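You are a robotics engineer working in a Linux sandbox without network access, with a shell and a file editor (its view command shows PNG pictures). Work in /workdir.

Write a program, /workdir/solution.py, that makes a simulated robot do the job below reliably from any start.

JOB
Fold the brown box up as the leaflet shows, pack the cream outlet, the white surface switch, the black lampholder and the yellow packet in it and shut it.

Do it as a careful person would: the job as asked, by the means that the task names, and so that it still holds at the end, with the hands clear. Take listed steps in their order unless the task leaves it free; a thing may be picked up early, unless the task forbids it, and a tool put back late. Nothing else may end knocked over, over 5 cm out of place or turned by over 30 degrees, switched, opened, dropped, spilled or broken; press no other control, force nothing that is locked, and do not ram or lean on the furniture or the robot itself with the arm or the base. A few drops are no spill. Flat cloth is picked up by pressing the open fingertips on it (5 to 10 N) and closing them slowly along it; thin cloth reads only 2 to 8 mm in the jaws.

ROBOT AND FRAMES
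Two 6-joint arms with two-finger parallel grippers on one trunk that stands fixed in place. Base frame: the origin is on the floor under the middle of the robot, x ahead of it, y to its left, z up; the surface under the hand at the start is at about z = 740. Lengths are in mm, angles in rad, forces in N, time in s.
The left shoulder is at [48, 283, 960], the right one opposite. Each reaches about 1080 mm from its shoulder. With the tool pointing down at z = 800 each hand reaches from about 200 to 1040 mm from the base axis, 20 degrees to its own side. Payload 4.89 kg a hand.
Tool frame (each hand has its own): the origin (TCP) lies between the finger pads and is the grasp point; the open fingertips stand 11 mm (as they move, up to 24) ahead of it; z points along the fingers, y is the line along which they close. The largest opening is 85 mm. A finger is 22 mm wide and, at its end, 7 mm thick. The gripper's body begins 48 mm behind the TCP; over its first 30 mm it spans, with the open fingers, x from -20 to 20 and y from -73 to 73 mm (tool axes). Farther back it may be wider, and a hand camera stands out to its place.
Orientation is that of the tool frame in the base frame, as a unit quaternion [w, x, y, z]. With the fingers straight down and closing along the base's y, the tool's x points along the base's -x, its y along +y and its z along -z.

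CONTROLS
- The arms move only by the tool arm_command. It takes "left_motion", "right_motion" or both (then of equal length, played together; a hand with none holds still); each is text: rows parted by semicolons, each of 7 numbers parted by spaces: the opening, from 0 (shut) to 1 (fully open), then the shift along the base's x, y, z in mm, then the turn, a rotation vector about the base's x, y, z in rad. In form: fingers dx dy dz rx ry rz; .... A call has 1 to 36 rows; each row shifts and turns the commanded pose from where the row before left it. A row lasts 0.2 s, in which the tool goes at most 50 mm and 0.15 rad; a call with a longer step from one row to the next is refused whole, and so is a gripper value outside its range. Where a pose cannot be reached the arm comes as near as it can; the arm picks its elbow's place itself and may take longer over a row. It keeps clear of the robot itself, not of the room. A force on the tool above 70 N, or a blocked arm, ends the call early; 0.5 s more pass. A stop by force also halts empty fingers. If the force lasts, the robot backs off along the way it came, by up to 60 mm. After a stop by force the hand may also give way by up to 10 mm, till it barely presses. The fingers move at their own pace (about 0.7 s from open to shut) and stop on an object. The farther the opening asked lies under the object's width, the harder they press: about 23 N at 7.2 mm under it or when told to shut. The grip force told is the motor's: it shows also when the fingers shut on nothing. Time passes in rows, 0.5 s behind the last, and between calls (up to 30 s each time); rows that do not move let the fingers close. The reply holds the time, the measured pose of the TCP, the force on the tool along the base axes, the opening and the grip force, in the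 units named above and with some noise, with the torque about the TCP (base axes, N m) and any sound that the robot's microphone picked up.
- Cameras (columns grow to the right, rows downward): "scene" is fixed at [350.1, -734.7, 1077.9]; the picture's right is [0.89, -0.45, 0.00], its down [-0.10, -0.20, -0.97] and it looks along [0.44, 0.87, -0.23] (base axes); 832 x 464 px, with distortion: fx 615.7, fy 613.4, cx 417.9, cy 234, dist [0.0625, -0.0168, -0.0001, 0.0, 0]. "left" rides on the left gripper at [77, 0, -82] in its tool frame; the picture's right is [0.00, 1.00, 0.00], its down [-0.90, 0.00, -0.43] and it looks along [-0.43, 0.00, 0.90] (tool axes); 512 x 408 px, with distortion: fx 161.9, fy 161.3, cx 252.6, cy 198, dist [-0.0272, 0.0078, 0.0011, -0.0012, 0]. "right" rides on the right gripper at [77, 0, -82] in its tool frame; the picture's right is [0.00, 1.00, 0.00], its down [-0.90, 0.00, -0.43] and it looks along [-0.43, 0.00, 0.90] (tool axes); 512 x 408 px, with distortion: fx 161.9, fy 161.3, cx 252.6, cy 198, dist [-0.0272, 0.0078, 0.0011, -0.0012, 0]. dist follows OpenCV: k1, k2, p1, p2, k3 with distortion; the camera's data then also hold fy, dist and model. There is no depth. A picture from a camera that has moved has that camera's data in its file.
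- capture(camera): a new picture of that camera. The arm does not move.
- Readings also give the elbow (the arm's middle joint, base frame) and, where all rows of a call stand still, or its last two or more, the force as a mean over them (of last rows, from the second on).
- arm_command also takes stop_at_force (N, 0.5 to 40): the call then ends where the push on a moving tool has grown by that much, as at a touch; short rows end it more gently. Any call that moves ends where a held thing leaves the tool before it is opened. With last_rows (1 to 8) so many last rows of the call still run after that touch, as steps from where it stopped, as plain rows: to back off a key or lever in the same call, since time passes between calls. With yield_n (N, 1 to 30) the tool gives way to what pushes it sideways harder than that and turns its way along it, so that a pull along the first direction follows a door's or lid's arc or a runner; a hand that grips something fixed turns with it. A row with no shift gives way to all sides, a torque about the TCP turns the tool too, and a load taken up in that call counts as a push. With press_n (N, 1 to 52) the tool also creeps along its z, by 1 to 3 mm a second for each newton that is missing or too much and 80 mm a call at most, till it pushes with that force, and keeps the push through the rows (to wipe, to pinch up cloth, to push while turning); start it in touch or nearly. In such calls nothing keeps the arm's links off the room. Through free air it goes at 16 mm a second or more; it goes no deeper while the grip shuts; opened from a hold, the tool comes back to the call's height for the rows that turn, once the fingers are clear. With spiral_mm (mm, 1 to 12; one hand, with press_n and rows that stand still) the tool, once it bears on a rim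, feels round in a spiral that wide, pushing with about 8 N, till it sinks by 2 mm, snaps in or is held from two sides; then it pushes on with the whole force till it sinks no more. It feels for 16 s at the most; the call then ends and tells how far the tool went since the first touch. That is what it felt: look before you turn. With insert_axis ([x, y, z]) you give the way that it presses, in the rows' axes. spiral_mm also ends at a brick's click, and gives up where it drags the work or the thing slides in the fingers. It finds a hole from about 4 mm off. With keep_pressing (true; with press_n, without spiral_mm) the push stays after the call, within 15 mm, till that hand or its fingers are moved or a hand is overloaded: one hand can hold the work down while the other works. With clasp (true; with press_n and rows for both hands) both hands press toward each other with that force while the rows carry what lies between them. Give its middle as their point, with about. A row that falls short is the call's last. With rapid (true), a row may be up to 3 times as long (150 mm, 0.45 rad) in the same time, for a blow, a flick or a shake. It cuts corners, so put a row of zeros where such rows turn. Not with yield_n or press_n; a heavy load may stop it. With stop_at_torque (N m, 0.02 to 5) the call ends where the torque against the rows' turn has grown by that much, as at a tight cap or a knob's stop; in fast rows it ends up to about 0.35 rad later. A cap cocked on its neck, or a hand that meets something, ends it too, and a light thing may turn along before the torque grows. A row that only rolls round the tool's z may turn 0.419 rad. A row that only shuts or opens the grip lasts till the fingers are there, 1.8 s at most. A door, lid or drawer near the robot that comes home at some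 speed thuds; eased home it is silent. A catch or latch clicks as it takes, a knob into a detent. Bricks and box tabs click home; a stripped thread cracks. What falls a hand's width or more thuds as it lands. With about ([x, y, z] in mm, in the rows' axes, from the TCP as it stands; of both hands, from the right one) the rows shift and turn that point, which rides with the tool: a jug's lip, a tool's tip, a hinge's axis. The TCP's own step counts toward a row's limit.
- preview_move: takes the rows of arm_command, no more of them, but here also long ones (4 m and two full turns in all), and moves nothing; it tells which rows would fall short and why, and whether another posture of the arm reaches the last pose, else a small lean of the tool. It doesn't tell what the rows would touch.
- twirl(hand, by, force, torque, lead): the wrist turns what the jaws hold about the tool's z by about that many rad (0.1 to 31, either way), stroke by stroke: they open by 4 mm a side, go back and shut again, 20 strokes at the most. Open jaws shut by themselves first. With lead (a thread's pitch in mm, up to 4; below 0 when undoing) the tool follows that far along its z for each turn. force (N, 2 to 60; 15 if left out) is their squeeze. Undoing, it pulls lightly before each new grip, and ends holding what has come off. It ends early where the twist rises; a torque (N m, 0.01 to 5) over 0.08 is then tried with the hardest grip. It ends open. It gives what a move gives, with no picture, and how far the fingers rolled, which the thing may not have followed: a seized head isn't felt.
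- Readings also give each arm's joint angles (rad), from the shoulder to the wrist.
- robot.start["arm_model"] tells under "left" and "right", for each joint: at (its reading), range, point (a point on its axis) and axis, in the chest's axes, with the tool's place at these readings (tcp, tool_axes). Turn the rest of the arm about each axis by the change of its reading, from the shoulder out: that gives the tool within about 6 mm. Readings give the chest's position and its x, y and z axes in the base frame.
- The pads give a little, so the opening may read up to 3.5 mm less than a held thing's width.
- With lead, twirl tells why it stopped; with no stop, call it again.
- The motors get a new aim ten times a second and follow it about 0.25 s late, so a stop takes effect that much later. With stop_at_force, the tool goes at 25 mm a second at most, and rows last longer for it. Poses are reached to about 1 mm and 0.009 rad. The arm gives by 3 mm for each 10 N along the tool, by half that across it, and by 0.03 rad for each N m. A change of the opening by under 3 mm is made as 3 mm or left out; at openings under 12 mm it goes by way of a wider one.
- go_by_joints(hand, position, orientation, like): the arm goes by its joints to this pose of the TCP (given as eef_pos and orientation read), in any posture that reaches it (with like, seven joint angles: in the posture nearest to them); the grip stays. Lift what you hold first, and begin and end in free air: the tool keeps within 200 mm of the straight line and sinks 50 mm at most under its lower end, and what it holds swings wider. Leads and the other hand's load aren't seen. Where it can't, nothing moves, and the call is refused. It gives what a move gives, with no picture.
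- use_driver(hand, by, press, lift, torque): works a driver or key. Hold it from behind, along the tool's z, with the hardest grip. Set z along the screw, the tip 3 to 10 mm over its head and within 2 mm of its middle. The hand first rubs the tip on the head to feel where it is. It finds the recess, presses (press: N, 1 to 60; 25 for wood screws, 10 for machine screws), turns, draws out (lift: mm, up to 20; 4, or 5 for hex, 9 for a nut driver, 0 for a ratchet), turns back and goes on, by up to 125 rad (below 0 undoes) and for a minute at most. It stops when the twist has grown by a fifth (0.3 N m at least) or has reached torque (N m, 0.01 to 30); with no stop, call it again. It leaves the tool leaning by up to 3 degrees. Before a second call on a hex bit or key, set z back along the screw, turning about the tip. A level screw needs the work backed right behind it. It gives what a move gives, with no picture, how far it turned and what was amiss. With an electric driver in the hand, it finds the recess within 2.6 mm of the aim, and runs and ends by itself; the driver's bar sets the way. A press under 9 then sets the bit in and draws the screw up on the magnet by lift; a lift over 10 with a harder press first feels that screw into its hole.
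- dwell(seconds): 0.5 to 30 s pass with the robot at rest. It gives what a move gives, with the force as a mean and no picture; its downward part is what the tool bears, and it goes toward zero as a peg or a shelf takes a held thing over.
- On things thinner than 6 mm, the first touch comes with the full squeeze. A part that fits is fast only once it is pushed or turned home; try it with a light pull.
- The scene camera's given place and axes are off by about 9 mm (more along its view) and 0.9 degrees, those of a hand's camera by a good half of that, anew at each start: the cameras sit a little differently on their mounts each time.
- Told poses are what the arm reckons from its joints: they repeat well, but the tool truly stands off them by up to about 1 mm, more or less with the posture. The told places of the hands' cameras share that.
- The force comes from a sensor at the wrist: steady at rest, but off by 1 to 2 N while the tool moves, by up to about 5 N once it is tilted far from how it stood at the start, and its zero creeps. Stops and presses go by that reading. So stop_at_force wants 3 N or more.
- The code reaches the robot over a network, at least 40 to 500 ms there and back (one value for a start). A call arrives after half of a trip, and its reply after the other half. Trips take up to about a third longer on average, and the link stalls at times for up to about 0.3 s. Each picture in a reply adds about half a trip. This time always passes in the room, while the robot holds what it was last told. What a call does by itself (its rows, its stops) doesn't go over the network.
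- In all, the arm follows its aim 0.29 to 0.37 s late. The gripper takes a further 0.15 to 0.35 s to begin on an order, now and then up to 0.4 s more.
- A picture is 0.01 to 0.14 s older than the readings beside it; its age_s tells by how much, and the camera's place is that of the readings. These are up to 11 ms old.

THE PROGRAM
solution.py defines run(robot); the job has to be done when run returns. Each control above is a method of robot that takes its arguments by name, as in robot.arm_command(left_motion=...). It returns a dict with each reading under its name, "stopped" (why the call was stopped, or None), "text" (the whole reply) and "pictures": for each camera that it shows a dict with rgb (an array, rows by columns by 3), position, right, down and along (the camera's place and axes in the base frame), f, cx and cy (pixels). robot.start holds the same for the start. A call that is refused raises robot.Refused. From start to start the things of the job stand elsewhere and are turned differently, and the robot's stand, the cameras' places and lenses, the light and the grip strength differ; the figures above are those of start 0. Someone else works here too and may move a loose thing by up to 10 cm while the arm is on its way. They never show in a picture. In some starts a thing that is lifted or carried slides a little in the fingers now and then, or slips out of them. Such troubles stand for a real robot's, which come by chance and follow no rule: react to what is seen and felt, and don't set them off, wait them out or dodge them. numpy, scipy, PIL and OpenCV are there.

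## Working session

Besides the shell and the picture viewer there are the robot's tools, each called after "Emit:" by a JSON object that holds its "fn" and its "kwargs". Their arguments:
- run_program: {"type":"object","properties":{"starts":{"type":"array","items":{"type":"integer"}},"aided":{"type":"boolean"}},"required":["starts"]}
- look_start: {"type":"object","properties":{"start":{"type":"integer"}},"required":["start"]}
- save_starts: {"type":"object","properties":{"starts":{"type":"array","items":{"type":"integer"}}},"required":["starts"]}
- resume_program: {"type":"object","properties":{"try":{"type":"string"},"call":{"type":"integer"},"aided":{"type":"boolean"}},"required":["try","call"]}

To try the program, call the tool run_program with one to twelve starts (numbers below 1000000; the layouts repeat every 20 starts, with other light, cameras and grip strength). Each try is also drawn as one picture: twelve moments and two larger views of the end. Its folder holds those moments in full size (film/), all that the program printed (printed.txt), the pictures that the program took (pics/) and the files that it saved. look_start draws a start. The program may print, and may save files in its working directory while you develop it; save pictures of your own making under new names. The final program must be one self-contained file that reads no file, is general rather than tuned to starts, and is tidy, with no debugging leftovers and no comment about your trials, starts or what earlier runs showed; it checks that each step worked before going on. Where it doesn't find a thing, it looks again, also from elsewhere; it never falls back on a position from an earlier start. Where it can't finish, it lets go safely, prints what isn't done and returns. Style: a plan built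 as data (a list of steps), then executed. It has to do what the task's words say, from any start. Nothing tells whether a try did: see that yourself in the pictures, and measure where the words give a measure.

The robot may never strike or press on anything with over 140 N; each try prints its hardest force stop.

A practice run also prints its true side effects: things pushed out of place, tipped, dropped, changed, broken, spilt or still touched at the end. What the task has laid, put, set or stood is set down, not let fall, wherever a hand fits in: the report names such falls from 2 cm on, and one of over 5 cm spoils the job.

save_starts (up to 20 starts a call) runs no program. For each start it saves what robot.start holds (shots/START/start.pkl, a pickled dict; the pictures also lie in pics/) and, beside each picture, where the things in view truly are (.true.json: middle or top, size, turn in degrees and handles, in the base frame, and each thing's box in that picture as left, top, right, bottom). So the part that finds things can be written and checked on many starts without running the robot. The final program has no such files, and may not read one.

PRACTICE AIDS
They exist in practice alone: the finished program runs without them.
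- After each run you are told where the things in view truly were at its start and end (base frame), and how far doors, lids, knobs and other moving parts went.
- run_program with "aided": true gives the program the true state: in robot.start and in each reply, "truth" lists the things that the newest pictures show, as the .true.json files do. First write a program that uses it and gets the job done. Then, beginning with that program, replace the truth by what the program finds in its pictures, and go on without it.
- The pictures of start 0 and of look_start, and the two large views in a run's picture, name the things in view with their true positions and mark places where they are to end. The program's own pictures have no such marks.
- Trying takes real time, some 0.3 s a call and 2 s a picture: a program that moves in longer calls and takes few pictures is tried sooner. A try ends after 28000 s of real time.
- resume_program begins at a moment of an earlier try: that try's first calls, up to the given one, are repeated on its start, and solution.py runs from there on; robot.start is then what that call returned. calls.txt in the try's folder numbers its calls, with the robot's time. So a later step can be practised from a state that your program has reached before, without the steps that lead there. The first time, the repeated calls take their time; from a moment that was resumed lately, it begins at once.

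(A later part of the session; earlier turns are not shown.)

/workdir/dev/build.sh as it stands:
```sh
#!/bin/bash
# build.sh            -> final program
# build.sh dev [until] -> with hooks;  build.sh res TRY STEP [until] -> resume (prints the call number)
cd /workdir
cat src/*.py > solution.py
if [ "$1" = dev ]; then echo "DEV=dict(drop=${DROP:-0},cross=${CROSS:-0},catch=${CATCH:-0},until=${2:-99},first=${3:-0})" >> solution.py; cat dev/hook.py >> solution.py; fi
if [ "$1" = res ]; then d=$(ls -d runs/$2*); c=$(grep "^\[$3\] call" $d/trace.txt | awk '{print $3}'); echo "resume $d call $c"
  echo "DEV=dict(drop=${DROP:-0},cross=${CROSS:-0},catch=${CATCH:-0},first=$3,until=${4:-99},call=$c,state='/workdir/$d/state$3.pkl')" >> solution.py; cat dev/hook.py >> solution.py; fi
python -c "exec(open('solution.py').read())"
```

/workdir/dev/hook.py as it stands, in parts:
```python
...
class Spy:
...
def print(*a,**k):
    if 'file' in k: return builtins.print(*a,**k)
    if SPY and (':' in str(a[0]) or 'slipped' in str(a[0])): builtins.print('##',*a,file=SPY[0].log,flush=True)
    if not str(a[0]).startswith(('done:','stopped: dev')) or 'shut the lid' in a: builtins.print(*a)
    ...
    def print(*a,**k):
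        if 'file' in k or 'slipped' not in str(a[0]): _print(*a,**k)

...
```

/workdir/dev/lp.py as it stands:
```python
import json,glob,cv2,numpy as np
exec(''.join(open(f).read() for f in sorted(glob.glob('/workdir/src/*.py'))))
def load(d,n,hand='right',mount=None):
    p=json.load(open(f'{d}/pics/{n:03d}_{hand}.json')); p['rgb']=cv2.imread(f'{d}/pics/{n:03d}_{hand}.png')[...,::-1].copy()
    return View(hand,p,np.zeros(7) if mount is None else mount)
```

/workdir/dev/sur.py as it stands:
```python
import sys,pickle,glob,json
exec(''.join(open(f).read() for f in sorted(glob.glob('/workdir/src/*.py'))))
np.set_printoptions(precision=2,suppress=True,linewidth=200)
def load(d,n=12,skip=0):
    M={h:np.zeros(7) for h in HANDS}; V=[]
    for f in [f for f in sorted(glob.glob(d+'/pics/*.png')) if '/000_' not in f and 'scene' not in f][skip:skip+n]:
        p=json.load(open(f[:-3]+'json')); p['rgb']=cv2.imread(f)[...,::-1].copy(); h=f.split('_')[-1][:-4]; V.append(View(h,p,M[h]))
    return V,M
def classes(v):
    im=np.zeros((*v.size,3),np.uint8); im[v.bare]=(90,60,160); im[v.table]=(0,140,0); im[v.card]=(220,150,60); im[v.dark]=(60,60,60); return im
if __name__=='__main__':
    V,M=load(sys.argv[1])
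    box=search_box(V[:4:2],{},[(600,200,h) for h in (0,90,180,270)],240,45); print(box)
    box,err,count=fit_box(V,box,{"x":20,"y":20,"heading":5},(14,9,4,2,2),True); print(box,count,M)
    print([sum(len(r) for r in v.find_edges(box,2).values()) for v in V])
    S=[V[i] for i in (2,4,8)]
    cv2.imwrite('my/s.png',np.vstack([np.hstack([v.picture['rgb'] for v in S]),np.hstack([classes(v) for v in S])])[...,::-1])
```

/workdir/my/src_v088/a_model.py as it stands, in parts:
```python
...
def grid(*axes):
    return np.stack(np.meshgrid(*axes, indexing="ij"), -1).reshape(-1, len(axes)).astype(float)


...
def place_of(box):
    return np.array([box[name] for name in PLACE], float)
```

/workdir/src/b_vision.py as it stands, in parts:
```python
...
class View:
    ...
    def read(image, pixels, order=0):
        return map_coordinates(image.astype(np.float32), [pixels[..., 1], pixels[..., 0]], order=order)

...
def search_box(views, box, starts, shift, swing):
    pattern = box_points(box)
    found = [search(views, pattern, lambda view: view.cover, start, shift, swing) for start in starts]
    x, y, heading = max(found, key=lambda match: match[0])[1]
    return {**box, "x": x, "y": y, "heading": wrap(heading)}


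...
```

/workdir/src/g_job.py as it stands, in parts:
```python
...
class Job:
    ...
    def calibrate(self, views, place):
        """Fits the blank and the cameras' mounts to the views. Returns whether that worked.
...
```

```bash
cd /workdir && sed -i 's/np.zeros(7)/np.zeros(9)/g' dev/sur.py dev/lp.py && grep -n "zeros(7)" dev/*.py | cut -c1-100; cat > dev/calchk.py <<'E'
import sys,time
argv=sys.argv; __name__='x'
exec(open('/workdir/dev/sur.py').read())
np.set_printoptions(precision=1,suppress=True,linewidth=200)
for d in argv[1:]:
    V,M=load(d); t=time.time()
    job=Job.__new__(Job); job.mounts=M; job.arms=type('A',(),{})()
    place=place_of(search_box(V[:4:2],{},grid([600],[200],[0,90,180,270]),240,45))
    print(d,job.calibrate(V,place),place_of(job.box),M['left'],M['right'],round(time.time()-t))
E
python dev/calchk.py runs/089_start504 runs/089_start510 runs/089_start516; dev/build.sh; tail -5 solution.py
```

```text
dev/t1.py:6:    M={h:np.zeros(7) for h in HANDS}; t=time.time()
dev/t2.py:10:    vs=[View(h,p,np.zeros(7)) for h,p in V]
dev/t2.py:14:    f([View('left',d['pictures']['left'],np.zeros(7))],T['brown box']['centre'],T['brow
dev/t3.py:13:    d=pickle.load(open(f'shots/{s}/start.pkl','rb')); v=View('right',d['pictures']['rig
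dev/t4.py:7:    T={**start_truth(s),**T}; M={h:np.zeros(7) for h in HANDS}; vs=[View(h,p,M[h]) for h
dev/t7.py:6:    st=pickle.load(open(f'shots/{s}/start.pkl','rb')); T=start_truth(s); v=View('right',
dev/t8.py:8:    out,T=pickle.load(open(d+'/items.pkl','rb')); M=np.zeros(7); I={i.name:i for i in IT
dev/t9.py:7:        v=View('right',p,np.zeros(7)); px=v.project(np.array(T['black lampholder']['cent
dev/t9.py:14:out,T=pickle.load(open('runs/045_start37/items.pkl','rb')); p=out[0][1]; v=View('right'
runs/089_start504 True [495.1 105.5  -3.5] [-1.5  3.4  2.5 -0.2 -0.2 -0.1  0.   0.6 -1. ] [-2.   2.7  3.4  0.   0.5  0.2 -0.3 -0.6  1. ] 6
runs/089_start510 True [678.1 208.9   2.4] [-1.2  0.5  5.2  0.1  0.4  0.2 -0.1  0.6 -0.9] [-4.8 -4.5  4.7  0.5  0.3  0.2 -0.6 -0.6  0.9] 8
runs/089_start516 True [525.9 265.9  -8.3] [ 0.3 -0.4  8.   0.2 -0.   0.6  0.2 -0.2  0.1] [-1.5  0.9 -2.7  0.  -0.3  0.7 -0.3  0.2 -0.1] 5
        print(f"stopped: {trouble}\nnot done: " + ", ".join(step.name for step in steps))
    try:
        one_by_one(job.lift_clear, "left")
    except (Failed, robot.Refused) as trouble:
        print(f"the hands are not clear: {trouble}")
```

Emit:
{"fn": "run_program", "kwargs": {"starts": [604,616,618,606,610,600,601,602,603,605,607,608]}}

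```text
start 604: the program ran to its end; ended at 834 s after 332 calls; force stops 0; side effects: none; picture: runs/091_start604/film.png
truly, at the start (base frame, mm): brown box middle [495.0, 105.0, 741.0], turned -93.0 degrees; cream outlet middle [559.0, -235.0, 765.0], turned -136.0 degrees; brown box inside top [497.0, 105.0, 743.0], turned -93.0 degrees; white surface switch middle [493.0, -299.0, 763.0], turned -136.0 degrees; black lampholder middle [486.0, -160.0, 766.0], turned -136.0 degrees; yellow packet middle [420.0, -224.0, 761.0], turned -136.0 degrees; white face plate middle [590.0, -595.0, 757.0], turned -90.0 degrees; black module frame middle [710.0, -595.0, 761.0], turned -90.0 degrees; brown box back wall middle [602.0, 99.0, 741.0], turned to -0.0 degrees (shut 90.0, open 0.0); brown box left side middle [502.0, 221.0, 741.0], turned to 0.0 degrees (shut 90.0, open 0.0); brown box left back ear middle [608.0, 215.0, 741.0], turned to 0.0 degrees (shut 90.0, open 0.0); card box leaflet middle [819.0, -262.0, 873.0], turned -85.0 degrees; brown box right side middle [488.0, -11.0, 741.0], turned to 0.0 degrees (shut 90.0, open 0.0); brown box right back ear middle [594.0, -17.0, 741.0], turned to 0.0 degrees (shut 90.0, open 0.0); brown box front wall middle [389.0, 112.0, 741.0], turned to -0.0 degrees (shut 90.0, open 0.0); brown box lid middle [702.0, 93.0, 741.0], turned to -0.0 degrees (shut 90.0, open 0.0)
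truly, at the end (base frame, mm): brown box middle [506.0, 112.0, 742.0], turned -93.0 degrees; cream outlet middle [559.0, -235.0, 765.0], turned -136.0 degrees; brown box inside top [508.0, 112.0, 743.0], turned -93.0 degrees; white surface switch middle [493.0, -299.0, 763.0], turned -136.0 degrees; black lampholder middle [486.0, -160.0, 766.0], turned -136.0 degrees; yellow packet middle [420.0, -224.0, 761.0], turned -136.0 degrees; brown box left side middle [511.0, 208.0, 766.0], turned to 80.2 degrees (shut 90.0, open 0.0); brown box right side middle [501.0, 16.0, 766.0], turned to 79.1 degrees (shut 90.0, open 0.0); brown box right front ear middle [423.0, 49.0, 771.0], turned to 88.2 degrees (shut 90.0, open 0.0); brown box left front ear middle [430.0, 183.0, 771.0], turned to 87.7 degrees (shut 90.0, open 0.0); brown box left back ear middle [588.0, 177.0, 770.0], turned to 88.8 degrees (shut 90.0, open 0.0); brown box right back ear middle [581.0, 39.0, 771.0], turned to 89.4 degrees (shut 90.0, open 0.0); brown box inner wall middle [376.0, 118.0, 794.0], turned to 0.4 degrees (shut 90.0, open 0.0); brown box wall top middle [380.0, 118.0, 767.0], turned to 55.8 degrees (shut 90.0, open 0.0); brown box front wall middle [402.0, 117.0, 752.0], turned to 26.1 degrees (shut 90.0, open 0.0); brown box back wall middle [612.0, 107.0, 742.0], turned to 0.0 degrees (shut 90.0, open 0.0)
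truly, parts that move: brown box back wall turns from 90 (shut) to 0 (open) degrees: -0 at the start, -0 to -0 on the way, 0 at the end; brown box left side turns from 90 (shut) to 0 (open) degrees: 0 at the start, 0 to 134.5 on the way, 80.2 at the end; brown box left back ear turns from 90 (shut) to 0 (open) degrees: 0 at the start, -0.7 to 157.2 on the way, 88.8 at the end; brown box right side turns from 90 (shut) to 0 (open) degrees: 0 at the start, 0 to 132.9 on the way, 79.1 at the end; brown box right back ear turns from 90 (shut) to 0 (open) degrees: 0 at the start, 0 to 158.2 on the way, 89.4 at the end; brown box front wall turns from 90 (shut) to 0 (open) degrees: -0 at the start, -0 to 50.5 on the way, 26.1 at the end; brown box lid turns from 90 (shut) to 0 (open) degrees: -0 at the start, -0 to -0 on the way, -0 at the end; brown box left front ear turns from 90 (shut) to 0 (open) degrees: -0 at the start, -0.7 to 154.5 on the way, 87.7 at the end
done: raise the right side
done: raise the left side
done: turn in the left ears
done: turn in the right ears
stopped: 5 attempts to raise the front wall have failed
not done: raise the front wall, roll in the inner wall, raise the back wall, lay the lid down, fold the flap, fold the left wing, fold the right wing, stand the lid up, pack the cream outlet, pack the white surface switch, pack the black lampholder, pack the yellow packet, shut the lid

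start 616: the program ran to its end; ended at 1699 s after 721 calls; force stops 0; side effects: none; picture: runs/091_start616/film.png
truly, at the start (base frame, mm): brown box middle [526.0, 266.0, 741.0], turned -98.0 degrees; cream outlet middle [453.0, -52.0, 765.0], turned 86.0 degrees; brown box inside top [528.0, 266.0, 743.0], turned -98.0 degrees; white surface switch middle [459.0, 40.0, 763.0], turned 86.0 degrees; black lampholder middle [557.0, -59.0, 766.0], turned 86.0 degrees; yellow packet middle [564.0, 32.0, 761.0], turned 86.0 degrees; card box leaflet middle [753.0, -126.0, 873.0], turned -96.0 degrees; brown box left side middle [543.0, 381.0, 741.0], turned to 0.0 degrees (shut 90.0, open 0.0); brown box left back ear middle [647.0, 366.0, 741.0], turned to 0.0 degrees (shut 90.0, open 0.0); brown box back wall middle [631.0, 251.0, 741.0], turned to -0.0 degrees (shut 90.0, open 0.0); brown box left front ear middle [436.0, 396.0, 741.0], turned to -0.0 degrees (shut 90.0, open 0.0); brown box front wall middle [421.0, 281.0, 741.0], turned to -0.0 degrees (shut 90.0, open 0.0); brown box wall top middle [393.0, 285.0, 741.0], turned to -0.0 degrees (shut 90.0, open 0.0); brown box left lid wing middle [749.0, 341.0, 741.0], turned to 0.0 degrees (shut 90.0, open 0.0); brown box lid middle [731.0, 236.0, 741.0], turned to -0.0 degrees (shut 90.0, open 0.0); brown box right side middle [509.0, 151.0, 741.0], turned to 0.0 degrees (shut 90.0, open 0.0)
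truly, at the end (base frame, mm): brown box middle [494.0, 243.0, 741.0], turned -91.0 degrees; brown box right lid wing middle [495.0, 157.0, 772.0], turned to 91.3 degrees (shut 90.0, open 0.0); brown box left lid wing middle [498.0, 330.0, 772.0], turned to 89.9 degrees (shut 90.0, open 0.0); brown box right side middle [492.0, 151.0, 766.0], turned to 89.2 degrees (shut 90.0, open 0.0); brown box left side middle [495.0, 335.0, 766.0], turned to 89.2 degrees (shut 90.0, open 0.0); brown box left front ear middle [416.0, 307.0, 766.0], turned to 89.6 degrees (shut 90.0, open 0.0); brown box wall top middle [415.0, 245.0, 791.0], turned to 88.4 degrees (shut 90.0, open 0.0); brown box lid middle [499.0, 243.0, 790.0], turned to 90.9 degrees (shut 90.0, open 0.0); small black board middle [506.0, -11.0, 745.0], turned 86.0 degrees; brown box lid flap middle [423.0, 244.0, 770.0], turned to 89.0 degrees (shut 90.0, open 0.0); brown box front wall middle [412.0, 245.0, 766.0], turned to 89.4 degrees (shut 90.0, open 0.0); brown box back wall middle [576.0, 242.0, 766.0], turned to 89.1 degrees (shut 90.0, open 0.0); card box leaflet middle [753.0, -126.0, 873.0], turned -96.0 degrees
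truly, parts that move: brown box left side turns from 90 (shut) to 0 (open) degrees: 0 at the start, 0 to 134.3 on the way, 89.2 at the end; brown box left back ear turns from 90 (shut) to 0 (open) degrees: 0 at the start, -0.3 to 154.6 on the way, 89.5 at the end; brown box back wall turns from 90 (shut) to 0 (open) degrees: -0 at the start, -0 to 90.5 on the way, 89.1 at the end; brown box left front ear turns from 90 (shut) to 0 (open) degrees: -0 at the start, -0.3 to 158.9 on the way, 89.6 at the end; brown box front wall turns from 90 (shut) to 0 (open) degrees: -0 at the start, -0 to 92.2 on the way, 89.4 at the end; brown box wall top turns from 90 (shut) to 0 (open) degrees: -0 at the start, -0 to 92.3 on the way, 88.4 at the end; brown box left lid wing turns from 90 (shut) to 0 (open) degrees: 0 at the start, 0 to 153.9 on the way, 89.9 at the end; brown box lid turns from 90 (shut) to 0 (open) degrees: -0 at the start, -0 to 90.9 on the way, 90.9 at the end
done: raise the right side
done: raise the left side
done: turn in the left ears
done: turn in the right ears
done: raise the front wall
done: roll in the inner wall
done: raise the back wall
done: lay the lid down
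done: fold the flap
done: fold the left wing
done: fold the right wing
done: stand the lid up
done: pack the cream outlet
done: pack the white surface switch
done: pack the black lampholder
done: pack the yellow packet
done: shut the lid

start 618: the program ran to its end; ended at 1420 s after 688 calls; force stops 0; side effects: none; picture: runs/091_start618/film.png
truly, at the start (base frame, mm): brown box middle [560.0, 146.0, 741.0], turned -95.0 degrees; cream outlet middle [655.0, -105.0, 765.0], turned -87.0 degrees; brown box inside top [562.0, 146.0, 743.0], turned -95.0 degrees; white surface switch middle [661.0, -197.0, 763.0], turned -87.0 degrees; black lampholder middle [550.0, -111.0, 766.0], turned -87.0 degrees; yellow packet middle [556.0, -203.0, 761.0], turned -87.0 degrees; brown box left back ear middle [675.0, 253.0, 741.0], turned to 0.0 degrees (shut 90.0, open 0.0); brown box left side middle [569.0, 262.0, 741.0], turned to 0.0 degrees (shut 90.0, open 0.0); small black board middle [608.0, -153.0, 745.0], turned -87.0 degrees; brown box back wall middle [666.0, 137.0, 741.0], turned to -0.0 degrees (shut 90.0, open 0.0); brown box left lid wing middle [778.0, 234.0, 741.0], turned to 0.0 degrees (shut 90.0, open 0.0); brown box left front ear middle [462.0, 271.0, 741.0], turned to -0.0 degrees (shut 90.0, open 0.0); brown box lid middle [766.0, 129.0, 741.0], turned to -0.0 degrees (shut 90.0, open 0.0); brown box front wall middle [454.0, 155.0, 741.0], turned to -0.0 degrees (shut 90.0, open 0.0); brown box right back ear middle [656.0, 22.0, 741.0], turned to 0.0 degrees (shut 90.0, open 0.0); brown box wall top middle [426.0, 157.0, 741.0], turned to -0.0 degrees (shut 90.0, open 0.0)
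truly, at the end (base frame, mm): brown box middle [505.0, 106.0, 741.0], turned -79.0 degrees; brown box left lid wing middle [491.0, 192.0, 772.0], turned to 89.5 degrees (shut 90.0, open 0.0); brown box right lid wing middle [525.0, 22.0, 772.0], turned to 92.7 degrees (shut 90.0, open 0.0); brown box right side middle [524.0, 16.0, 766.0], turned to 89.2 degrees (shut 90.0, open 0.0); brown box left side middle [487.0, 196.0, 766.0], turned to 89.2 degrees (shut 90.0, open 0.0); brown box wall top middle [428.0, 91.0, 791.0], turned to 89.0 degrees (shut 90.0, open 0.0); brown box lid middle [511.0, 108.0, 791.0], turned to 90.9 degrees (shut 90.0, open 0.0); brown box lid flap middle [436.0, 92.0, 771.0], turned to 89.1 degrees (shut 90.0, open 0.0); brown box front wall middle [425.0, 90.0, 766.0], turned to 89.4 degrees (shut 90.0, open 0.0); small black board middle [608.0, -153.0, 745.0], turned -87.0 degrees; brown box back wall middle [586.0, 122.0, 766.0], turned to 89.0 degrees (shut 90.0, open 0.0)
truly, parts that move: brown box left back ear turns from 90 (shut) to 0 (open) degrees: 0 at the start, -0.6 to 154.8 on the way, 89.5 at the end; brown box left side turns from 90 (shut) to 0 (open) degrees: 0 at the start, 0 to 134.5 on the way, 89.2 at the end; brown box back wall turns from 90 (shut) to 0 (open) degrees: -0 at the start, -0 to 90.5 on the way, 89 at the end; brown box left lid wing turns from 90 (shut) to 0 (open) degrees: 0 at the start, 0 to 155.9 on the way, 89.5 at the end; brown box left front ear turns from 90 (shut) to 0 (open) degrees: -0 at the start, -0.7 to 154.5 on the way, 89.6 at the end; brown box lid turns from 90 (shut) to 0 (open) degrees: -0 at the start, -0 to 90.9 on the way, 90.9 at the end; brown box front wall turns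 from 90 (shut) to 0 (open) degrees: -0 at the start, -0 to 92.1 on the way, 89.4 at the end; brown box right back ear turns from 90 (shut) to 0 (open) degrees: 0 at the start, 0 to 157.1 on the way, 89.5 at the end
done: raise the right side
done: raise the left side
done: turn in the left ears
done: turn in the right ears
done: raise the front wall
done: roll in the inner wall
done: raise the back wall
done: lay the lid down
done: fold the flap
done: fold the left wing
done: fold the right wing
done: stand the lid up
done: pack the cream outlet
done: pack the white surface switch
done: pack the black lampholder
done: pack the yellow packet
done: shut the lid

start 606: the program ran to its end; ended at 1535 s after 694 calls; force stops 0; side effects: none; picture: runs/091_start606/film.png
truly, at the start (base frame, mm): brown box middle [572.0, 191.0, 741.0], turned -83.0 degrees; cream outlet middle [442.0, -70.0, 765.0], turned 24.0 degrees; brown box inside top [574.0, 191.0, 743.0], turned -83.0 degrees; white surface switch middle [526.0, -33.0, 763.0], turned 24.0 degrees; black lampholder middle [484.0, -166.0, 766.0], turned 24.0 degrees; yellow packet middle [568.0, -129.0, 761.0], turned 24.0 degrees; brown box left side middle [559.0, 306.0, 741.0], turned to 0.0 degrees (shut 90.0, open 0.0); card box leaflet middle [789.0, -197.0, 873.0], turned -85.0 degrees; brown box left back ear middle [664.0, 318.0, 741.0], turned to 0.0 degrees (shut 90.0, open 0.0); brown box left front ear middle [452.0, 293.0, 741.0], turned to -0.0 degrees (shut 90.0, open 0.0); brown box back wall middle [678.0, 203.0, 741.0], turned to -0.0 degrees (shut 90.0, open 0.0); brown box front wall middle [467.0, 178.0, 741.0], turned to -0.0 degrees (shut 90.0, open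 0.0); brown box left lid wing middle [769.0, 321.0, 741.0], turned to 0.0 degrees (shut 90.0, open 0.0); brown box wall top middle [439.0, 175.0, 741.0], turned to -0.0 degrees (shut 90.0, open 0.0); white face plate middle [640.0, -495.0, 757.0], turned -90.0 degrees; small black board middle [503.0, -98.0, 745.0], turned 24.0 degrees
truly, at the end (base frame, mm): brown box middle [529.0, 232.0, 741.0], turned -98.0 degrees; brown box right lid wing middle [519.0, 146.0, 772.0], turned to 91.1 degrees (shut 90.0, open 0.0); brown box left lid wing middle [543.0, 318.0, 772.0], turned to 90.0 degrees (shut 90.0, open 0.0); brown box right side middle [516.0, 141.0, 766.0], turned to 89.1 degrees (shut 90.0, open 0.0); brown box left side middle [541.0, 323.0, 766.0], turned to 89.1 degrees (shut 90.0, open 0.0); brown box wall top middle [451.0, 243.0, 791.0], turned to 87.8 degrees (shut 90.0, open 0.0); brown box lid middle [534.0, 232.0, 791.0], turned to 90.1 degrees (shut 90.0, open 0.0); brown box lid flap middle [458.0, 242.0, 771.0], turned to 90.0 degrees (shut 90.0, open 0.0); brown box front wall middle [448.0, 244.0, 766.0], turned to 89.4 degrees (shut 90.0, open 0.0); brown box back wall middle [610.0, 221.0, 766.0], turned to 89.9 degrees (shut 90.0, open 0.0); small black board middle [503.0, -98.0, 745.0], turned 24.0 degrees; blue work t-shirt middle [873.0, 524.0, 790.0], its own corners (two of the hem, then the upper outer ends) [[972.0, 481.0, 746.0], [940.0, 499.0, 745.0], [971.0, 564.0, 774.0], [970.0, 549.0, 748.0]], the middle of its top edge [815.0, 546.0, 822.0], 12% lying open
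truly, parts that move: brown box left side turns from 90 (shut) to 0 (open) degrees: 0 at the start, 0 to 133.9 on the way, 89.1 at the end; brown box left back ear turns from 90 (shut) to 0 (open) degrees: 0 at the start, 0 to 155.5 on the way, 89.6 at the end; brown box left front ear turns from 90 (shut) to 0 (open) degrees: -0 at the start, -0 to 155.2 on the way, 89.6 at the end; brown box back wall turns from 90 (shut) to 0 (open) degrees: -0 at the start, -0 to 90.5 on the way, 89.9 at the end; brown box front wall turns from 90 (shut) to 0 (open) degrees: -0 at the start, -0 to 92.2 on the way, 89.4 at the end; brown box left lid wing turns from 90 (shut) to 0 (open) degrees: 0 at the start, 0 to 156.7 on the way, 90 at the end; brown box wall top turns from 90 (shut) to 0 (open) degrees: -0 at the start, -1.1 to 96.5 on the way, 87.8 at the end; brown box lid turns from 90 (shut) to 0 (open) degrees: -0 at the start, -0 to 90.1 on the way, 90.1 at the end
done: raise the right side
done: raise the left side
done: turn in the left ears
done: turn in the right ears
done: raise the front wall
done: roll in the inner wall
done: raise the back wall
done: lay the lid down
done: fold the flap
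done: fold the left wing
done: fold the right wing
done: stand the lid up
done: pack the cream outlet
done: pack the white surface switch
done: pack the black lampholder
done: pack the yellow packet
done: shut the lid

start 610: the program ran to its end; ended at 1723 s after 719 calls; force stops 0; side effects: none; picture: runs/091_start610/film.png
truly, at the start (base frame, mm): brown box middle [678.0, 210.0, 741.0], turned -88.0 degrees; cream outlet middle [756.0, -19.0, 765.0], turned -80.0 degrees; brown box inside top [680.0, 210.0, 743.0], turned -88.0 degrees; white surface switch middle [773.0, -109.0, 763.0], turned -80.0 degrees; black lampholder middle [653.0, -37.0, 766.0], turned -80.0 degrees; yellow packet middle [669.0, -128.0, 761.0], turned -80.0 degrees; brown box left front ear middle [566.0, 321.0, 741.0], turned to -0.0 degrees (shut 90.0, open 0.0); brown box left side middle [673.0, 326.0, 741.0], turned to 0.0 degrees (shut 90.0, open 0.0); brown box front wall middle [572.0, 205.0, 741.0], turned to -0.0 degrees (shut 90.0, open 0.0); brown box wall top middle [544.0, 204.0, 741.0], turned to -0.0 degrees (shut 90.0, open 0.0); brown box inner wall middle [516.0, 203.0, 741.0], turned to -0.0 degrees (shut 90.0, open 0.0); small black board middle [715.0, -72.0, 745.0], turned -80.0 degrees; brown box left back ear middle [779.0, 330.0, 741.0], turned to 0.0 degrees (shut 90.0, open 0.0); brown box back wall middle [784.0, 214.0, 741.0], turned to -0.0 degrees (shut 90.0, open 0.0); brown box right front ear middle [575.0, 89.0, 741.0], turned to -0.0 degrees (shut 90.0, open 0.0); brown box right side middle [683.0, 94.0, 741.0], turned to 0.0 degrees (shut 90.0, open 0.0)
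truly, at the end (base frame, mm): brown box left lid wing middle [582.0, 257.0, 771.0], turned to 90.2 degrees (shut 90.0, open 0.0); brown box right lid wing middle [612.0, 86.0, 771.0], turned to 90.9 degrees (shut 90.0, open 0.0); brown box left side middle [580.0, 262.0, 766.0], turned to 89.2 degrees (shut 90.0, open 0.0); brown box right side middle [610.0, 81.0, 766.0], turned to 89.2 degrees (shut 90.0, open 0.0); brown box wall top middle [518.0, 158.0, 791.0], turned to 88.9 degrees (shut 90.0, open 0.0); brown box lid middle [600.0, 172.0, 790.0], turned to 90.3 degrees (shut 90.0, open 0.0); brown box lid flap middle [525.0, 159.0, 770.0], turned to 89.8 degrees (shut 90.0, open 0.0); brown box front wall middle [514.0, 157.0, 766.0], turned to 89.4 degrees (shut 90.0, open 0.0); small black board middle [715.0, -72.0, 745.0], turned -80.0 degrees; brown box back wall middle [676.0, 185.0, 766.0], turned to 89.9 degrees (shut 90.0, open 0.0)
truly, parts that move: brown box left front ear turns from 90 (shut) to 0 (open) degrees: -0 at the start, -0 to 155.7 on the way, 89.6 at the end; brown box left side turns from 90 (shut) to 0 (open) degrees: 0 at the start, 0 to 134.1 on the way, 89.2 at the end; brown box front wall turns from 90 (shut) to 0 (open) degrees: -0 at the start, -0 to 92.1 on the way, 89.4 at the end; brown box wall top turns from 90 (shut) to 0 (open) degrees: -0 at the start, -0.3 to 97 on the way, 88.9 at the end; brown box inner wall turns from 90 (shut) to 0 (open) degrees: -0 at the start, -0.8 to 107.9 on the way, 90.3 at the end; brown box left back ear turns from 90 (shut) to 0 (open) degrees: 0 at the start, 0 to 156.2 on the way, 89.6 at the end; brown box back wall turns from 90 (shut) to 0 (open) degrees: -0 at the start, -0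 to 90.5 on the way, 89.9 at the end; brown box right front ear turns from 90 (shut) to 0 (open) degrees: -0 at the start, -0 to 156.4 on the way, 89.6 at the end
done: raise the right side
done: raise the left side
done: turn in the left ears
done: turn in the right ears
done: raise the front wall
done: roll in the inner wall
done: raise the back wall
done: lay the lid down
done: fold the flap
done: fold the left wing
done: fold the right wing
done: stand the lid up
done: pack the cream outlet
done: pack the white surface switch
done: pack the black lampholder
done: pack the yellow packet
done: shut the lid

start 600: the program ran to its end; ended at 1601 s after 694 calls; force stops 0; side effects: none; picture: runs/091_start600/film.png
truly, at the start (base frame, mm): brown box middle [719.0, 238.0, 741.0], turned -98.0 degrees; cream outlet middle [730.0, -35.0, 765.0], turned -90.0 degrees; brown box inside top [721.0, 238.0, 743.0], turned -98.0 degrees; white surface switch middle [730.0, -127.0, 763.0], turned -90.0 degrees; black lampholder middle [625.0, -35.0, 766.0], turned -90.0 degrees; yellow packet middle [625.0, -127.0, 761.0], turned -90.0 degrees; brown box left front ear middle [630.0, 368.0, 741.0], turned to -0.0 degrees (shut 90.0, open 0.0); brown box inner wall middle [559.0, 262.0, 741.0], turned to -0.0 degrees (shut 90.0, open 0.0); brown box wall top middle [586.0, 258.0, 741.0], turned to -0.0 degrees (shut 90.0, open 0.0); brown box front wall middle [614.0, 254.0, 741.0], turned to -0.0 degrees (shut 90.0, open 0.0); brown box left side middle [736.0, 353.0, 741.0], turned to 0.0 degrees (shut 90.0, open 0.0); small black board middle [680.0, -80.0, 745.0], turned -90.0 degrees; brown box right front ear middle [596.0, 139.0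, 741.0], turned to -0.0 degrees (shut 90.0, open 0.0); brown box right side middle [702.0, 123.0, 741.0], turned to 0.0 degrees (shut 90.0, open 0.0); brown box left back ear middle [841.0, 337.0, 741.0], turned to 0.0 degrees (shut 90.0, open 0.0); brown box back wall middle [824.0, 222.0, 741.0], turned to -0.0 degrees (shut 90.0, open 0.0)
truly, at the end (base frame, mm): brown box middle [596.0, 240.0, 741.0], turned -99.0 degrees; brown box left lid wing middle [612.0, 325.0, 771.0], turned to 90.1 degrees (shut 90.0, open 0.0); brown box right lid wing middle [584.0, 154.0, 771.0], turned to 91.2 degrees (shut 90.0, open 0.0); brown box left side middle [610.0, 330.0, 766.0], turned to 89.2 degrees (shut 90.0, open 0.0); brown box right side middle [581.0, 149.0, 766.0], turned to 89.2 degrees (shut 90.0, open 0.0); brown box right front ear middle [508.0, 190.0, 766.0], turned to 89.6 degrees (shut 90.0, open 0.0); brown box wall top middle [518.0, 252.0, 791.0], turned to 89.0 degrees (shut 90.0, open 0.0); brown box lid middle [601.0, 239.0, 790.0], turned to 90.6 degrees (shut 90.0, open 0.0); brown box lid flap middle [525.0, 251.0, 770.0], turned to 89.4 degrees (shut 90.0, open 0.0); brown box front wall middle [515.0, 253.0, 766.0], turned to 89.4 degrees (shut 90.0, open 0.0); brown box back wall middle [676.0, 227.0, 766.0], turned to 89.5 degrees (shut 90.0, open 0.0); small black board middle [680.0, -80.0, 745.0], turned -90.0 degrees
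truly, parts that move: brown box left front ear turns from 90 (shut) to 0 (open) degrees: -0 at the start, -0.3 to 156.8 on the way, 89.6 at the end; brown box inner wall turns from 90 (shut) to 0 (open) degrees: -0 at the start, -1.9 to 108.7 on the way, 90.2 at the end; brown box wall top turns from 90 (shut) to 0 (open) degrees: -0 at the start, -1.3 to 97.1 on the way, 89 at the end; brown box front wall turns from 90 (shut) to 0 (open) degrees: -0 at the start, -0 to 92.1 on the way, 89.4 at the end; brown box left side turns from 90 (shut) to 0 (open) degrees: 0 at the start, 0 to 134.3 on the way, 89.2 at the end; brown box right front ear turns from 90 (shut) to 0 (open) degrees: -0 at the start, -0 to 155.3 on the way, 89.6 at the end; brown box right side turns from 90 (shut) to 0 (open) degrees: 0 at the start, 0 to 131.1 on the way, 89.2 at the end; brown box left back ear turns from 90 (shut) to 0 (open) degrees: 0 at the start, -0.3 to 156 on the way, 89.6 at the end
done: raise the right side
done: raise the left side
done: turn in the left ears
done: turn in the right ears
done: raise the front wall
done: roll in the inner wall
done: raise the back wall
done: lay the lid down
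done: fold the flap
done: fold the left wing
done: fold the right wing
done: stand the lid up
done: pack the cream outlet
done: pack the white surface switch
done: pack the black lampholder
done: pack the yellow packet
done: shut the lid

start 601: the program ran to its end; ended at 1374 s after 630 calls; force stops 0; side effects: none; picture: runs/091_start601/film.png
truly, at the start (base frame, mm): brown box middle [487.0, 47.0, 741.0], turned -92.0 degrees; cream outlet middle [578.0, -187.0, 765.0], turned -99.0 degrees; brown box inside top [488.0, 47.0, 743.0], turned -92.0 degrees; white surface switch middle [563.0, -277.0, 763.0], turned -99.0 degrees; black lampholder middle [474.0, -169.0, 766.0], turned -99.0 degrees; yellow packet middle [459.0, -260.0, 761.0], turned -99.0 degrees; card box leaflet middle [820.0, -313.0, 873.0], turned -92.0 degrees; white face plate middle [590.0, -645.0, 757.0], turned -90.0 degrees; black module frame middle [710.0, -645.0, 761.0], turned -90.0 degrees; brown box left back ear middle [596.0, 160.0, 741.0], turned to 0.0 degrees (shut 90.0, open 0.0); brown box left lid wing middle [700.0, 146.0, 741.0], turned to 0.0 degrees (shut 90.0, open 0.0); brown box back wall middle [593.0, 44.0, 741.0], turned to -0.0 degrees (shut 90.0, open 0.0); brown box lid middle [694.0, 41.0, 741.0], turned to -0.0 degrees (shut 90.0, open 0.0); brown box left side middle [490.0, 163.0, 741.0], turned to 0.0 degrees (shut 90.0, open 0.0); brown box lid flap middle [790.0, 38.0, 741.0], turned to -0.0 degrees (shut 90.0, open 0.0); small black board middle [521.0, -223.0, 745.0], turned -99.0 degrees
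truly, at the end (base frame, mm): brown box middle [420.0, 15.0, 741.0], turned -78.0 degrees; brown box left lid wing middle [404.0, 100.0, 772.0], turned to 90.3 degrees (shut 90.0, open 0.0); brown box right lid wing middle [440.0, -69.0, 772.0], turned to 93.4 degrees (shut 90.0, open 0.0); brown box left side middle [401.0, 105.0, 766.0], turned to 89.2 degrees (shut 90.0, open 0.0); brown box right side middle [439.0, -75.0, 766.0], turned to 89.2 degrees (shut 90.0, open 0.0); brown box left front ear middle [330.0, 60.0, 766.0], turned to 89.6 degrees (shut 90.0, open 0.0); brown box wall top middle [343.0, -1.0, 791.0], turned to 87.6 degrees (shut 90.0, open 0.0); brown box lid middle [425.0, 16.0, 791.0], turned to 90.4 degrees (shut 90.0, open 0.0); brown box lid flap middle [350.0, 0.0, 770.0], turned to 89.7 degrees (shut 90.0, open 0.0); brown box front wall middle [340.0, -2.0, 766.0], turned to 89.4 degrees (shut 90.0, open 0.0); small black board middle [521.0, -223.0, 745.0], turned -99.0 degrees; brown box back wall middle [500.0, 32.0, 766.0], turned to 89.6 degrees (shut 90.0, open 0.0)
truly, parts that move: brown box left back ear turns from 90 (shut) to 0 (open) degrees: 0 at the start, -0.1 to 156.7 on the way, 89.6 at the end; brown box left lid wing turns from 90 (shut) to 0 (open) degrees: 0 at the start, 0 to 156.2 on the way, 90.3 at the end; brown box back wall turns from 90 (shut) to 0 (open) degrees: -0 at the start, -0 to 90.5 on the way, 89.6 at the end; brown box lid turns from 90 (shut) to 0 (open) degrees: -0 at the start, -0 to 90.4 on the way, 90.4 at the end; brown box left side turns from 90 (shut) to 0 (open) degrees: 0 at the start, 0 to 134.2 on the way, 89.2 at the end; brown box lid flap turns from 90 (shut) to 0 (open)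 degrees: -0 at the start, -0 to 114 on the way, 89.7 at the end; brown box right lid wing turns from 90 (shut) to 0 (open) degrees: 0 at the start, 0 to 156.2 on the way, 93.4 at the end; brown box right back ear turns from 90 (shut) to 0 (open) degrees: 0 at the start, 0 to 157.5 on the way, 89.6 at the end
done: raise the right side
done: raise the left side
done: turn in the left ears
done: turn in the right ears
done: raise the front wall
done: roll in the inner wall
done: raise the back wall
done: lay the lid down
done: fold the flap
done: fold the left wing
done: fold the right wing
done: stand the lid up
done: pack the cream outlet
done: pack the white surface switch
done: pack the black lampholder
done: pack the yellow packet
done: shut the lid

start 602: the program ran to its end; ended at 1602 s after 666 calls; force stops 0; side effects: none; picture: runs/091_start602/film.png
truly, at the start (base frame, mm): brown box middle [623.0, 175.0, 741.0], turned -86.0 degrees; cream outlet middle [681.0, -154.0, 765.0], turned -118.0 degrees; brown box inside top [625.0, 175.0, 743.0], turned -86.0 degrees; white surface switch middle [638.0, -235.0, 763.0], turned -118.0 degrees; black lampholder middle [588.0, -105.0, 766.0], turned -118.0 degrees; yellow packet middle [545.0, -187.0, 761.0], turned -118.0 degrees; brown box back wall middle [729.0, 182.0, 741.0], turned to -0.0 degrees (shut 90.0, open 0.0); brown box front wall middle [517.0, 167.0, 741.0], turned to -0.0 degrees (shut 90.0, open 0.0); brown box left side middle [615.0, 291.0, 741.0], turned to 0.0 degrees (shut 90.0, open 0.0); brown box right side middle [631.0, 59.0, 741.0], turned to 0.0 degrees (shut 90.0, open 0.0); brown box wall top middle [489.0, 166.0, 741.0], turned to -0.0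 degrees (shut 90.0, open 0.0); small black board middle [616.0, -171.0, 745.0], turned -118.0 degrees; brown box left back ear middle [721.0, 298.0, 741.0], turned to 0.0 degrees (shut 90.0, open 0.0); brown box right back ear middle [736.0, 66.0, 741.0], turned to 0.0 degrees (shut 90.0, open 0.0); brown box left front ear middle [508.0, 283.0, 741.0], turned to -0.0 degrees (shut 90.0, open 0.0); brown box right front ear middle [524.0, 52.0, 741.0], turned to -0.0 degrees (shut 90.0, open 0.0)
truly, at the end (base frame, mm): brown box middle [540.0, 138.0, 741.0], turned -88.0 degrees; brown box left lid wing middle [539.0, 225.0, 772.0], turned to 90.1 degrees (shut 90.0, open 0.0); brown box right lid wing middle [545.0, 52.0, 772.0], turned to 91.9 degrees (shut 90.0, open 0.0); brown box left side middle [537.0, 230.0, 766.0], turned to 89.2 degrees (shut 90.0, open 0.0); brown box right side middle [543.0, 46.0, 766.0], turned to 89.2 degrees (shut 90.0, open 0.0); brown box wall top middle [461.0, 135.0, 791.0], turned to 88.5 degrees (shut 90.0, open 0.0); brown box lid middle [545.0, 138.0, 790.0], turned to 90.3 degrees (shut 90.0, open 0.0); brown box lid flap middle [469.0, 135.0, 770.0], turned to 89.8 degrees (shut 90.0, open 0.0); brown box front wall middle [458.0, 135.0, 766.0], turned to 89.4 degrees (shut 90.0, open 0.0); brown box back wall middle [622.0, 141.0, 766.0], turned to 89.8 degrees (shut 90.0, open 0.0); small black board middle [616.0, -171.0, 745.0], turned -118.0 degrees
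truly, parts that move: brown box back wall turns from 90 (shut) to 0 (open) degrees: -0 at the start, -0 to 90.5 on the way, 89.8 at the end; brown box front wall turns from 90 (shut) to 0 (open) degrees: -0 at the start, -0 to 92.4 on the way, 89.4 at the end; brown box left side turns from 90 (shut) to 0 (open) degrees: 0 at the start, 0 to 133.4 on the way, 89.2 at the end; brown box right side turns from 90 (shut) to 0 (open) degrees: 0 at the start, 0 to 131.3 on the way, 89.2 at the end; brown box wall top turns from 90 (shut) to 0 (open) degrees: -0 at the start, -0.7 to 96.8 on the way, 88.5 at the end; brown box left back ear turns from 90 (shut) to 0 (open) degrees: 0 at the start, 0 to 157.2 on the way, 89.6 at the end; brown box right back ear turns from 90 (shut) to 0 (open) degrees: 0 at the start, 0 to 156.3 on the way, 89.6 at the end; brown box left front ear turns from 90 (shut) to 0 (open) degrees: -0 at the start, -0 to 156.6 on the way, 89.6 at the end
done: raise the right side
done: raise the left side
done: turn in the left ears
done: turn in the right ears
done: raise the front wall
done: roll in the inner wall
done: raise the back wall
done: lay the lid down
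done: fold the flap
done: fold the left wing
done: fold the right wing
done: stand the lid up
done: pack the cream outlet
done: pack the white surface switch
done: pack the black lampholder
done: pack the yellow packet
done: shut the lid

start 603: the program ran to its end; ended at 1378 s after 660 calls; force stops 0; side effects: none; picture: runs/091_start603/film.png
truly, at the start (base frame, mm): brown box middle [683.0, 255.0, 741.0], turned -106.0 degrees; cream outlet middle [698.0, -27.0, 765.0], turned -21.0 degrees; brown box inside top [684.0, 255.0, 743.0], turned -106.0 degrees; white surface switch middle [784.0, -59.0, 763.0], turned -21.0 degrees; black lampholder middle [660.0, -125.0, 766.0], turned -21.0 degrees; yellow packet middle [746.0, -158.0, 761.0], turned -21.0 degrees; brown box right front ear middle [547.0, 174.0, 741.0], turned to -0.0 degrees (shut 90.0, open 0.0); brown box front wall middle [581.0, 285.0, 741.0], turned to -0.0 degrees (shut 90.0, open 0.0); brown box wall top middle [554.0, 293.0, 741.0], turned to -0.0 degrees (shut 90.0, open 0.0); brown box inner wall middle [528.0, 301.0, 741.0], turned to -0.0 degrees (shut 90.0, open 0.0); brown box right side middle [650.0, 144.0, 741.0], turned to 0.0 degrees (shut 90.0, open 0.0); brown box left front ear middle [612.0, 397.0, 741.0], turned to -0.0 degrees (shut 90.0, open 0.0); brown box left side middle [716.0, 367.0, 741.0], turned to 0.0 degrees (shut 90.0, open 0.0); brown box right back ear middle [752.0, 114.0, 741.0], turned to 0.0 degrees (shut 90.0, open 0.0); brown box back wall middle [785.0, 225.0, 741.0], turned to -0.0 degrees (shut 90.0, open 0.0); brown box left back ear middle [817.0, 337.0, 741.0], turned to 0.0 degrees (shut 90.0, open 0.0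)
truly, at the end (base frame, mm): brown box middle [588.0, 155.0, 741.0], turned -83.0 degrees; brown box left lid wing middle [580.0, 242.0, 771.0], turned to 89.7 degrees (shut 90.0, open 0.0); brown box right lid wing middle [601.0, 70.0, 771.0], turned to 91.3 degrees (shut 90.0, open 0.0); brown box left side middle [577.0, 247.0, 766.0], turned to 89.2 degrees (shut 90.0, open 0.0); brown box right side middle [599.0, 64.0, 766.0], turned to 89.2 degrees (shut 90.0, open 0.0); brown box left front ear middle [503.0, 208.0, 766.0], turned to 89.6 degrees (shut 90.0, open 0.0); brown box wall top middle [510.0, 146.0, 791.0], turned to 88.9 degrees (shut 90.0, open 0.0); brown box lid middle [593.0, 156.0, 790.0], turned to 90.5 degrees (shut 90.0, open 0.0); brown box lid flap middle [518.0, 147.0, 770.0], turned to 89.6 degrees (shut 90.0, open 0.0); brown box front wall middle [507.0, 145.0, 766.0], turned to 89.4 degrees (shut 90.0, open 0.0); brown box back wall middle [669.0, 165.0, 766.0], turned to 89.6 degrees (shut 90.0, open 0.0); small black board middle [722.0, -89.0, 745.0], turned -21.0 degrees
truly, parts that move: brown box right front ear turns from 90 (shut) to 0 (open) degrees: -0 at the start, -0 to 155.6 on the way, 89.6 at the end; brown box front wall turns from 90 (shut) to 0 (open) degrees: -0 at the start, -0 to 91.3 on the way, 89.4 at the end; brown box wall top turns from 90 (shut) to 0 (open) degrees: -0 at the start, -0.1 to 97.1 on the way, 88.9 at the end; brown box inner wall turns from 90 (shut) to 0 (open) degrees: -0 at the start, -0.5 to 108.3 on the way, 90.3 at the end; brown box right side turns from 90 (shut) to 0 (open) degrees: 0 at the start, 0 to 130.8 on the way, 89.2 at the end; brown box left front ear turns from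 90 (shut) to 0 (open) degrees: -0 at the start, -1.6 to 154.7 on the way, 89.6 at the end; brown box left side turns from 90 (shut) to 0 (open) degrees: 0 at the start, 0 to 135.1 on the way, 89.2 at the end; brown box right back ear turns from 90 (shut) to 0 (open) degrees: 0 at the start, 0 to 158 on the way, 89.6 at the end
done: raise the right side
done: raise the left side
done: turn in the left ears
done: turn in the right ears
done: raise the front wall
done: roll in the inner wall
done: raise the back wall
done: lay the lid down
done: fold the flap
done: fold the left wing
done: fold the right wing
done: stand the lid up
done: pack the cream outlet
done: pack the white surface switch
done: pack the black lampholder
done: pack the yellow packet
done: shut the lid

start 605: the program ran to its end; ended at 1448 s after 652 calls; force stops 0; side effects: none; picture: runs/091_start605/film.png
truly, at the start (base frame, mm): brown box middle [547.0, 238.0, 741.0], turned -92.0 degrees; cream outlet middle [583.0, -134.0, 765.0], turned 99.0 degrees; brown box inside top [549.0, 238.0, 743.0], turned -92.0 degrees; white surface switch middle [568.0, -44.0, 763.0], turned 99.0 degrees; black lampholder middle [686.0, -118.0, 766.0], turned 99.0 degrees; yellow packet middle [672.0, -27.0, 761.0], turned 99.0 degrees; brown box left back ear middle [657.0, 350.0, 741.0], turned to 0.0 degrees (shut 90.0, open 0.0); small black board middle [625.0, -82.0, 745.0], turned 99.0 degrees; brown box left lid wing middle [762.0, 335.0, 741.0], turned to 0.0 degrees (shut 90.0, open 0.0); brown box back wall middle [653.0, 234.0, 741.0], turned to -0.0 degrees (shut 90.0, open 0.0); brown box left side middle [552.0, 354.0, 741.0], turned to 0.0 degrees (shut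 90.0, open 0.0); brown box lid middle [754.0, 229.0, 741.0], turned to -0.0 degrees (shut 90.0, open 0.0); brown box lid flap middle [850.0, 225.0, 741.0], turned to -0.0 degrees (shut 90.0, open 0.0); brown box left front ear middle [444.0, 358.0, 741.0], turned to -0.0 degrees (shut 90.0, open 0.0); brown box right back ear middle [648.0, 118.0, 741.0], turned to 0.0 degrees (shut 90.0, open 0.0); brown box right lid wing middle [753.0, 124.0, 741.0], turned to 0.0 degrees (shut 90.0, open 0.0)
truly, at the end (base frame, mm): brown box middle [494.0, 184.0, 741.0], turned -81.0 degrees; brown box left lid wing middle [483.0, 270.0, 772.0], turned to 90.2 degrees (shut 90.0, open 0.0); brown box right lid wing middle [510.0, 99.0, 772.0], turned to 92.3 degrees (shut 90.0, open 0.0); brown box left side middle [480.0, 275.0, 766.0], turned to 89.2 degrees (shut 90.0, open 0.0); brown box right side middle [509.0, 93.0, 766.0], turned to 89.2 degrees (shut 90.0, open 0.0); brown box wall top middle [417.0, 172.0, 791.0], turned to 88.6 degrees (shut 90.0, open 0.0); brown box lid middle [499.0, 185.0, 790.0], turned to 90.2 degrees (shut 90.0, open 0.0); brown box lid flap middle [424.0, 173.0, 770.0], turned to 89.9 degrees (shut 90.0, open 0.0); brown box front wall middle [414.0, 171.0, 766.0], turned to 89.4 degrees (shut 90.0, open 0.0); brown box back wall middle [575.0, 197.0, 766.0], turned to 89.8 degrees (shut 90.0, open 0.0); small black board middle [625.0, -82.0, 745.0], turned 99.0 degrees
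truly, parts that move: brown box left back ear turns from 90 (shut) to 0 (open) degrees: 0 at the start, -1.3 to 158.8 on the way, 89.6 at the end; brown box left lid wing turns from 90 (shut) to 0 (open) degrees: 0 at the start, 0 to 157.1 on the way, 90.2 at the end; brown box back wall turns from 90 (shut) to 0 (open) degrees: -0 at the start, -0 to 90.5 on the way, 89.8 at the end; brown box left side turns from 90 (shut) to 0 (open) degrees: 0 at the start, 0 to 134.9 on the way, 89.2 at the end; brown box lid turns from 90 (shut) to 0 (open) degrees: -0 at the start, -0 to 90.2 on the way, 90.2 at the end; brown box lid flap turns from 90 (shut) to 0 (open) degrees: -0 at the start, -0 to 111.5 on the way, 89.9 at the end; brown box left front ear turns from 90 (shut) to 0 (open) degrees: -0 at the start, -1.3 to 154.4 on the way, 89.6 at the end; brown box right back ear turns from 90 (shut) to 0 (open) degrees: 0 at the start, 0 to 157.3 on the way, 89.6 at the end
done: raise the right side
done: raise the left side
done: turn in the left ears
done: turn in the right ears
done: raise the front wall
done: roll in the inner wall
done: raise the back wall
done: lay the lid down
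done: fold the flap
done: fold the left wing
done: fold the right wing
done: stand the lid up
done: pack the cream outlet
done: pack the white surface switch
done: pack the black lampholder
done: pack the yellow packet
done: shut the lid

start 607: the program ran to its end; ended at 1372 s after 666 calls; force stops 0; side effects: none; picture: runs/091_start607/film.png
truly, at the start (base frame, mm): brown box middle [503.0, 207.0, 741.0], turned -81.0 degrees; cream outlet middle [558.0, -167.0, 765.0], turned -159.0 degrees; brown box inside top [505.0, 207.0, 743.0], turned -81.0 degrees; white surface switch middle [472.0, -200.0, 763.0], turned -159.0 degrees; black lampholder middle [521.0, -69.0, 766.0], turned -159.0 degrees; yellow packet middle [435.0, -102.0, 761.0], turned -159.0 degrees; brown box left back ear middle [589.0, 338.0, 741.0], turned to 0.0 degrees (shut 90.0, open 0.0); brown box left lid wing middle [694.0, 344.0, 741.0], turned to 0.0 degrees (shut 90.0, open 0.0); brown box back wall middle [608.0, 223.0, 741.0], turned to -0.0 degrees (shut 90.0, open 0.0); card box leaflet middle [824.0, -172.0, 873.0], turned -100.0 degrees; brown box lid middle [708.0, 239.0, 741.0], turned to -0.0 degrees (shut 90.0, open 0.0); white face plate middle [640.0, -495.0, 757.0], turned -90.0 degrees; brown box left side middle [485.0, 321.0, 741.0], turned to 0.0 degrees (shut 90.0, open 0.0); small black board middle [499.0, -137.0, 745.0], turned -159.0 degrees; brown box lid flap middle [803.0, 254.0, 741.0], turned to -0.0 degrees (shut 90.0, open 0.0); black module frame middle [760.0, -495.0, 761.0], turned -90.0 degrees
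truly, at the end (base frame, mm): brown box middle [472.0, 154.0, 741.0], turned -74.0 degrees; brown box left lid wing middle [450.0, 238.0, 772.0], turned to 89.6 degrees (shut 90.0, open 0.0); brown box right lid wing middle [498.0, 72.0, 772.0], turned to 93.1 degrees (shut 90.0, open 0.0); brown box left side middle [446.0, 242.0, 766.0], turned to 89.2 degrees (shut 90.0, open 0.0); brown box right side middle [498.0, 65.0, 766.0], turned to 89.2 degrees (shut 90.0, open 0.0); brown box left front ear middle [379.0, 192.0, 766.0], turned to 89.6 degrees (shut 90.0, open 0.0); brown box wall top middle [397.0, 132.0, 791.0], turned to 88.8 degrees (shut 90.0, open 0.0); brown box lid middle [477.0, 155.0, 790.0], turned to 90.3 degrees (shut 90.0, open 0.0); brown box lid flap middle [404.0, 134.0, 770.0], turned to 89.8 degrees (shut 90.0, open 0.0); brown box front wall middle [393.0, 131.0, 766.0], turned to 89.4 degrees (shut 90.0, open 0.0); small black board middle [499.0, -137.0, 745.0], turned -159.0 degrees; brown box back wall middle [550.0, 176.0, 766.0], turned to 89.7 degrees (shut 90.0, open 0.0); card box leaflet middle [824.0, -172.0, 873.0], turned -100.0 degrees
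truly, parts that move: brown box left back ear turns from 90 (shut) to 0 (open) degrees: 0 at the start, -0.1 to 155.6 on the way, 89.6 at the end; brown box left lid wing turns from 90 (shut) to 0 (open) degrees: 0 at the start, 0 to 155.7 on the way, 89.6 at the end; brown box back wall turns from 90 (shut) to 0 (open) degrees: -0 at the start, -0 to 90.5 on the way, 89.7 at the end; brown box lid turns from 90 (shut) to 0 (open) degrees: -0 at the start, -0 to 90.3 on the way, 90.3 at the end; brown box left side turns from 90 (shut) to 0 (open) degrees: 0 at the start, 0 to 134.2 on the way, 89.2 at the end; brown box lid flap turns from 90 (shut) to 0 (open) degrees: -0 at the start, -0 to 109.4 on the way, 89.8 at the end; brown box right lid wing turns from 90 (shut) to 0 (open) degrees: 0 at the start, 0 to 155.7 on the way, 93.1 at the end; brown box right back ear turns from 90 (shut) to 0 (open) degrees: 0 at the start, 0 to 156.9 on the way, 89.6 at the end
done: raise the right side
done: raise the left side
done: turn in the left ears
done: turn in the right ears
done: raise the front wall
done: roll in the inner wall
done: raise the back wall
done: lay the lid down
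done: fold the flap
done: fold the left wing
done: fold the right wing
done: stand the lid up
done: pack the cream outlet
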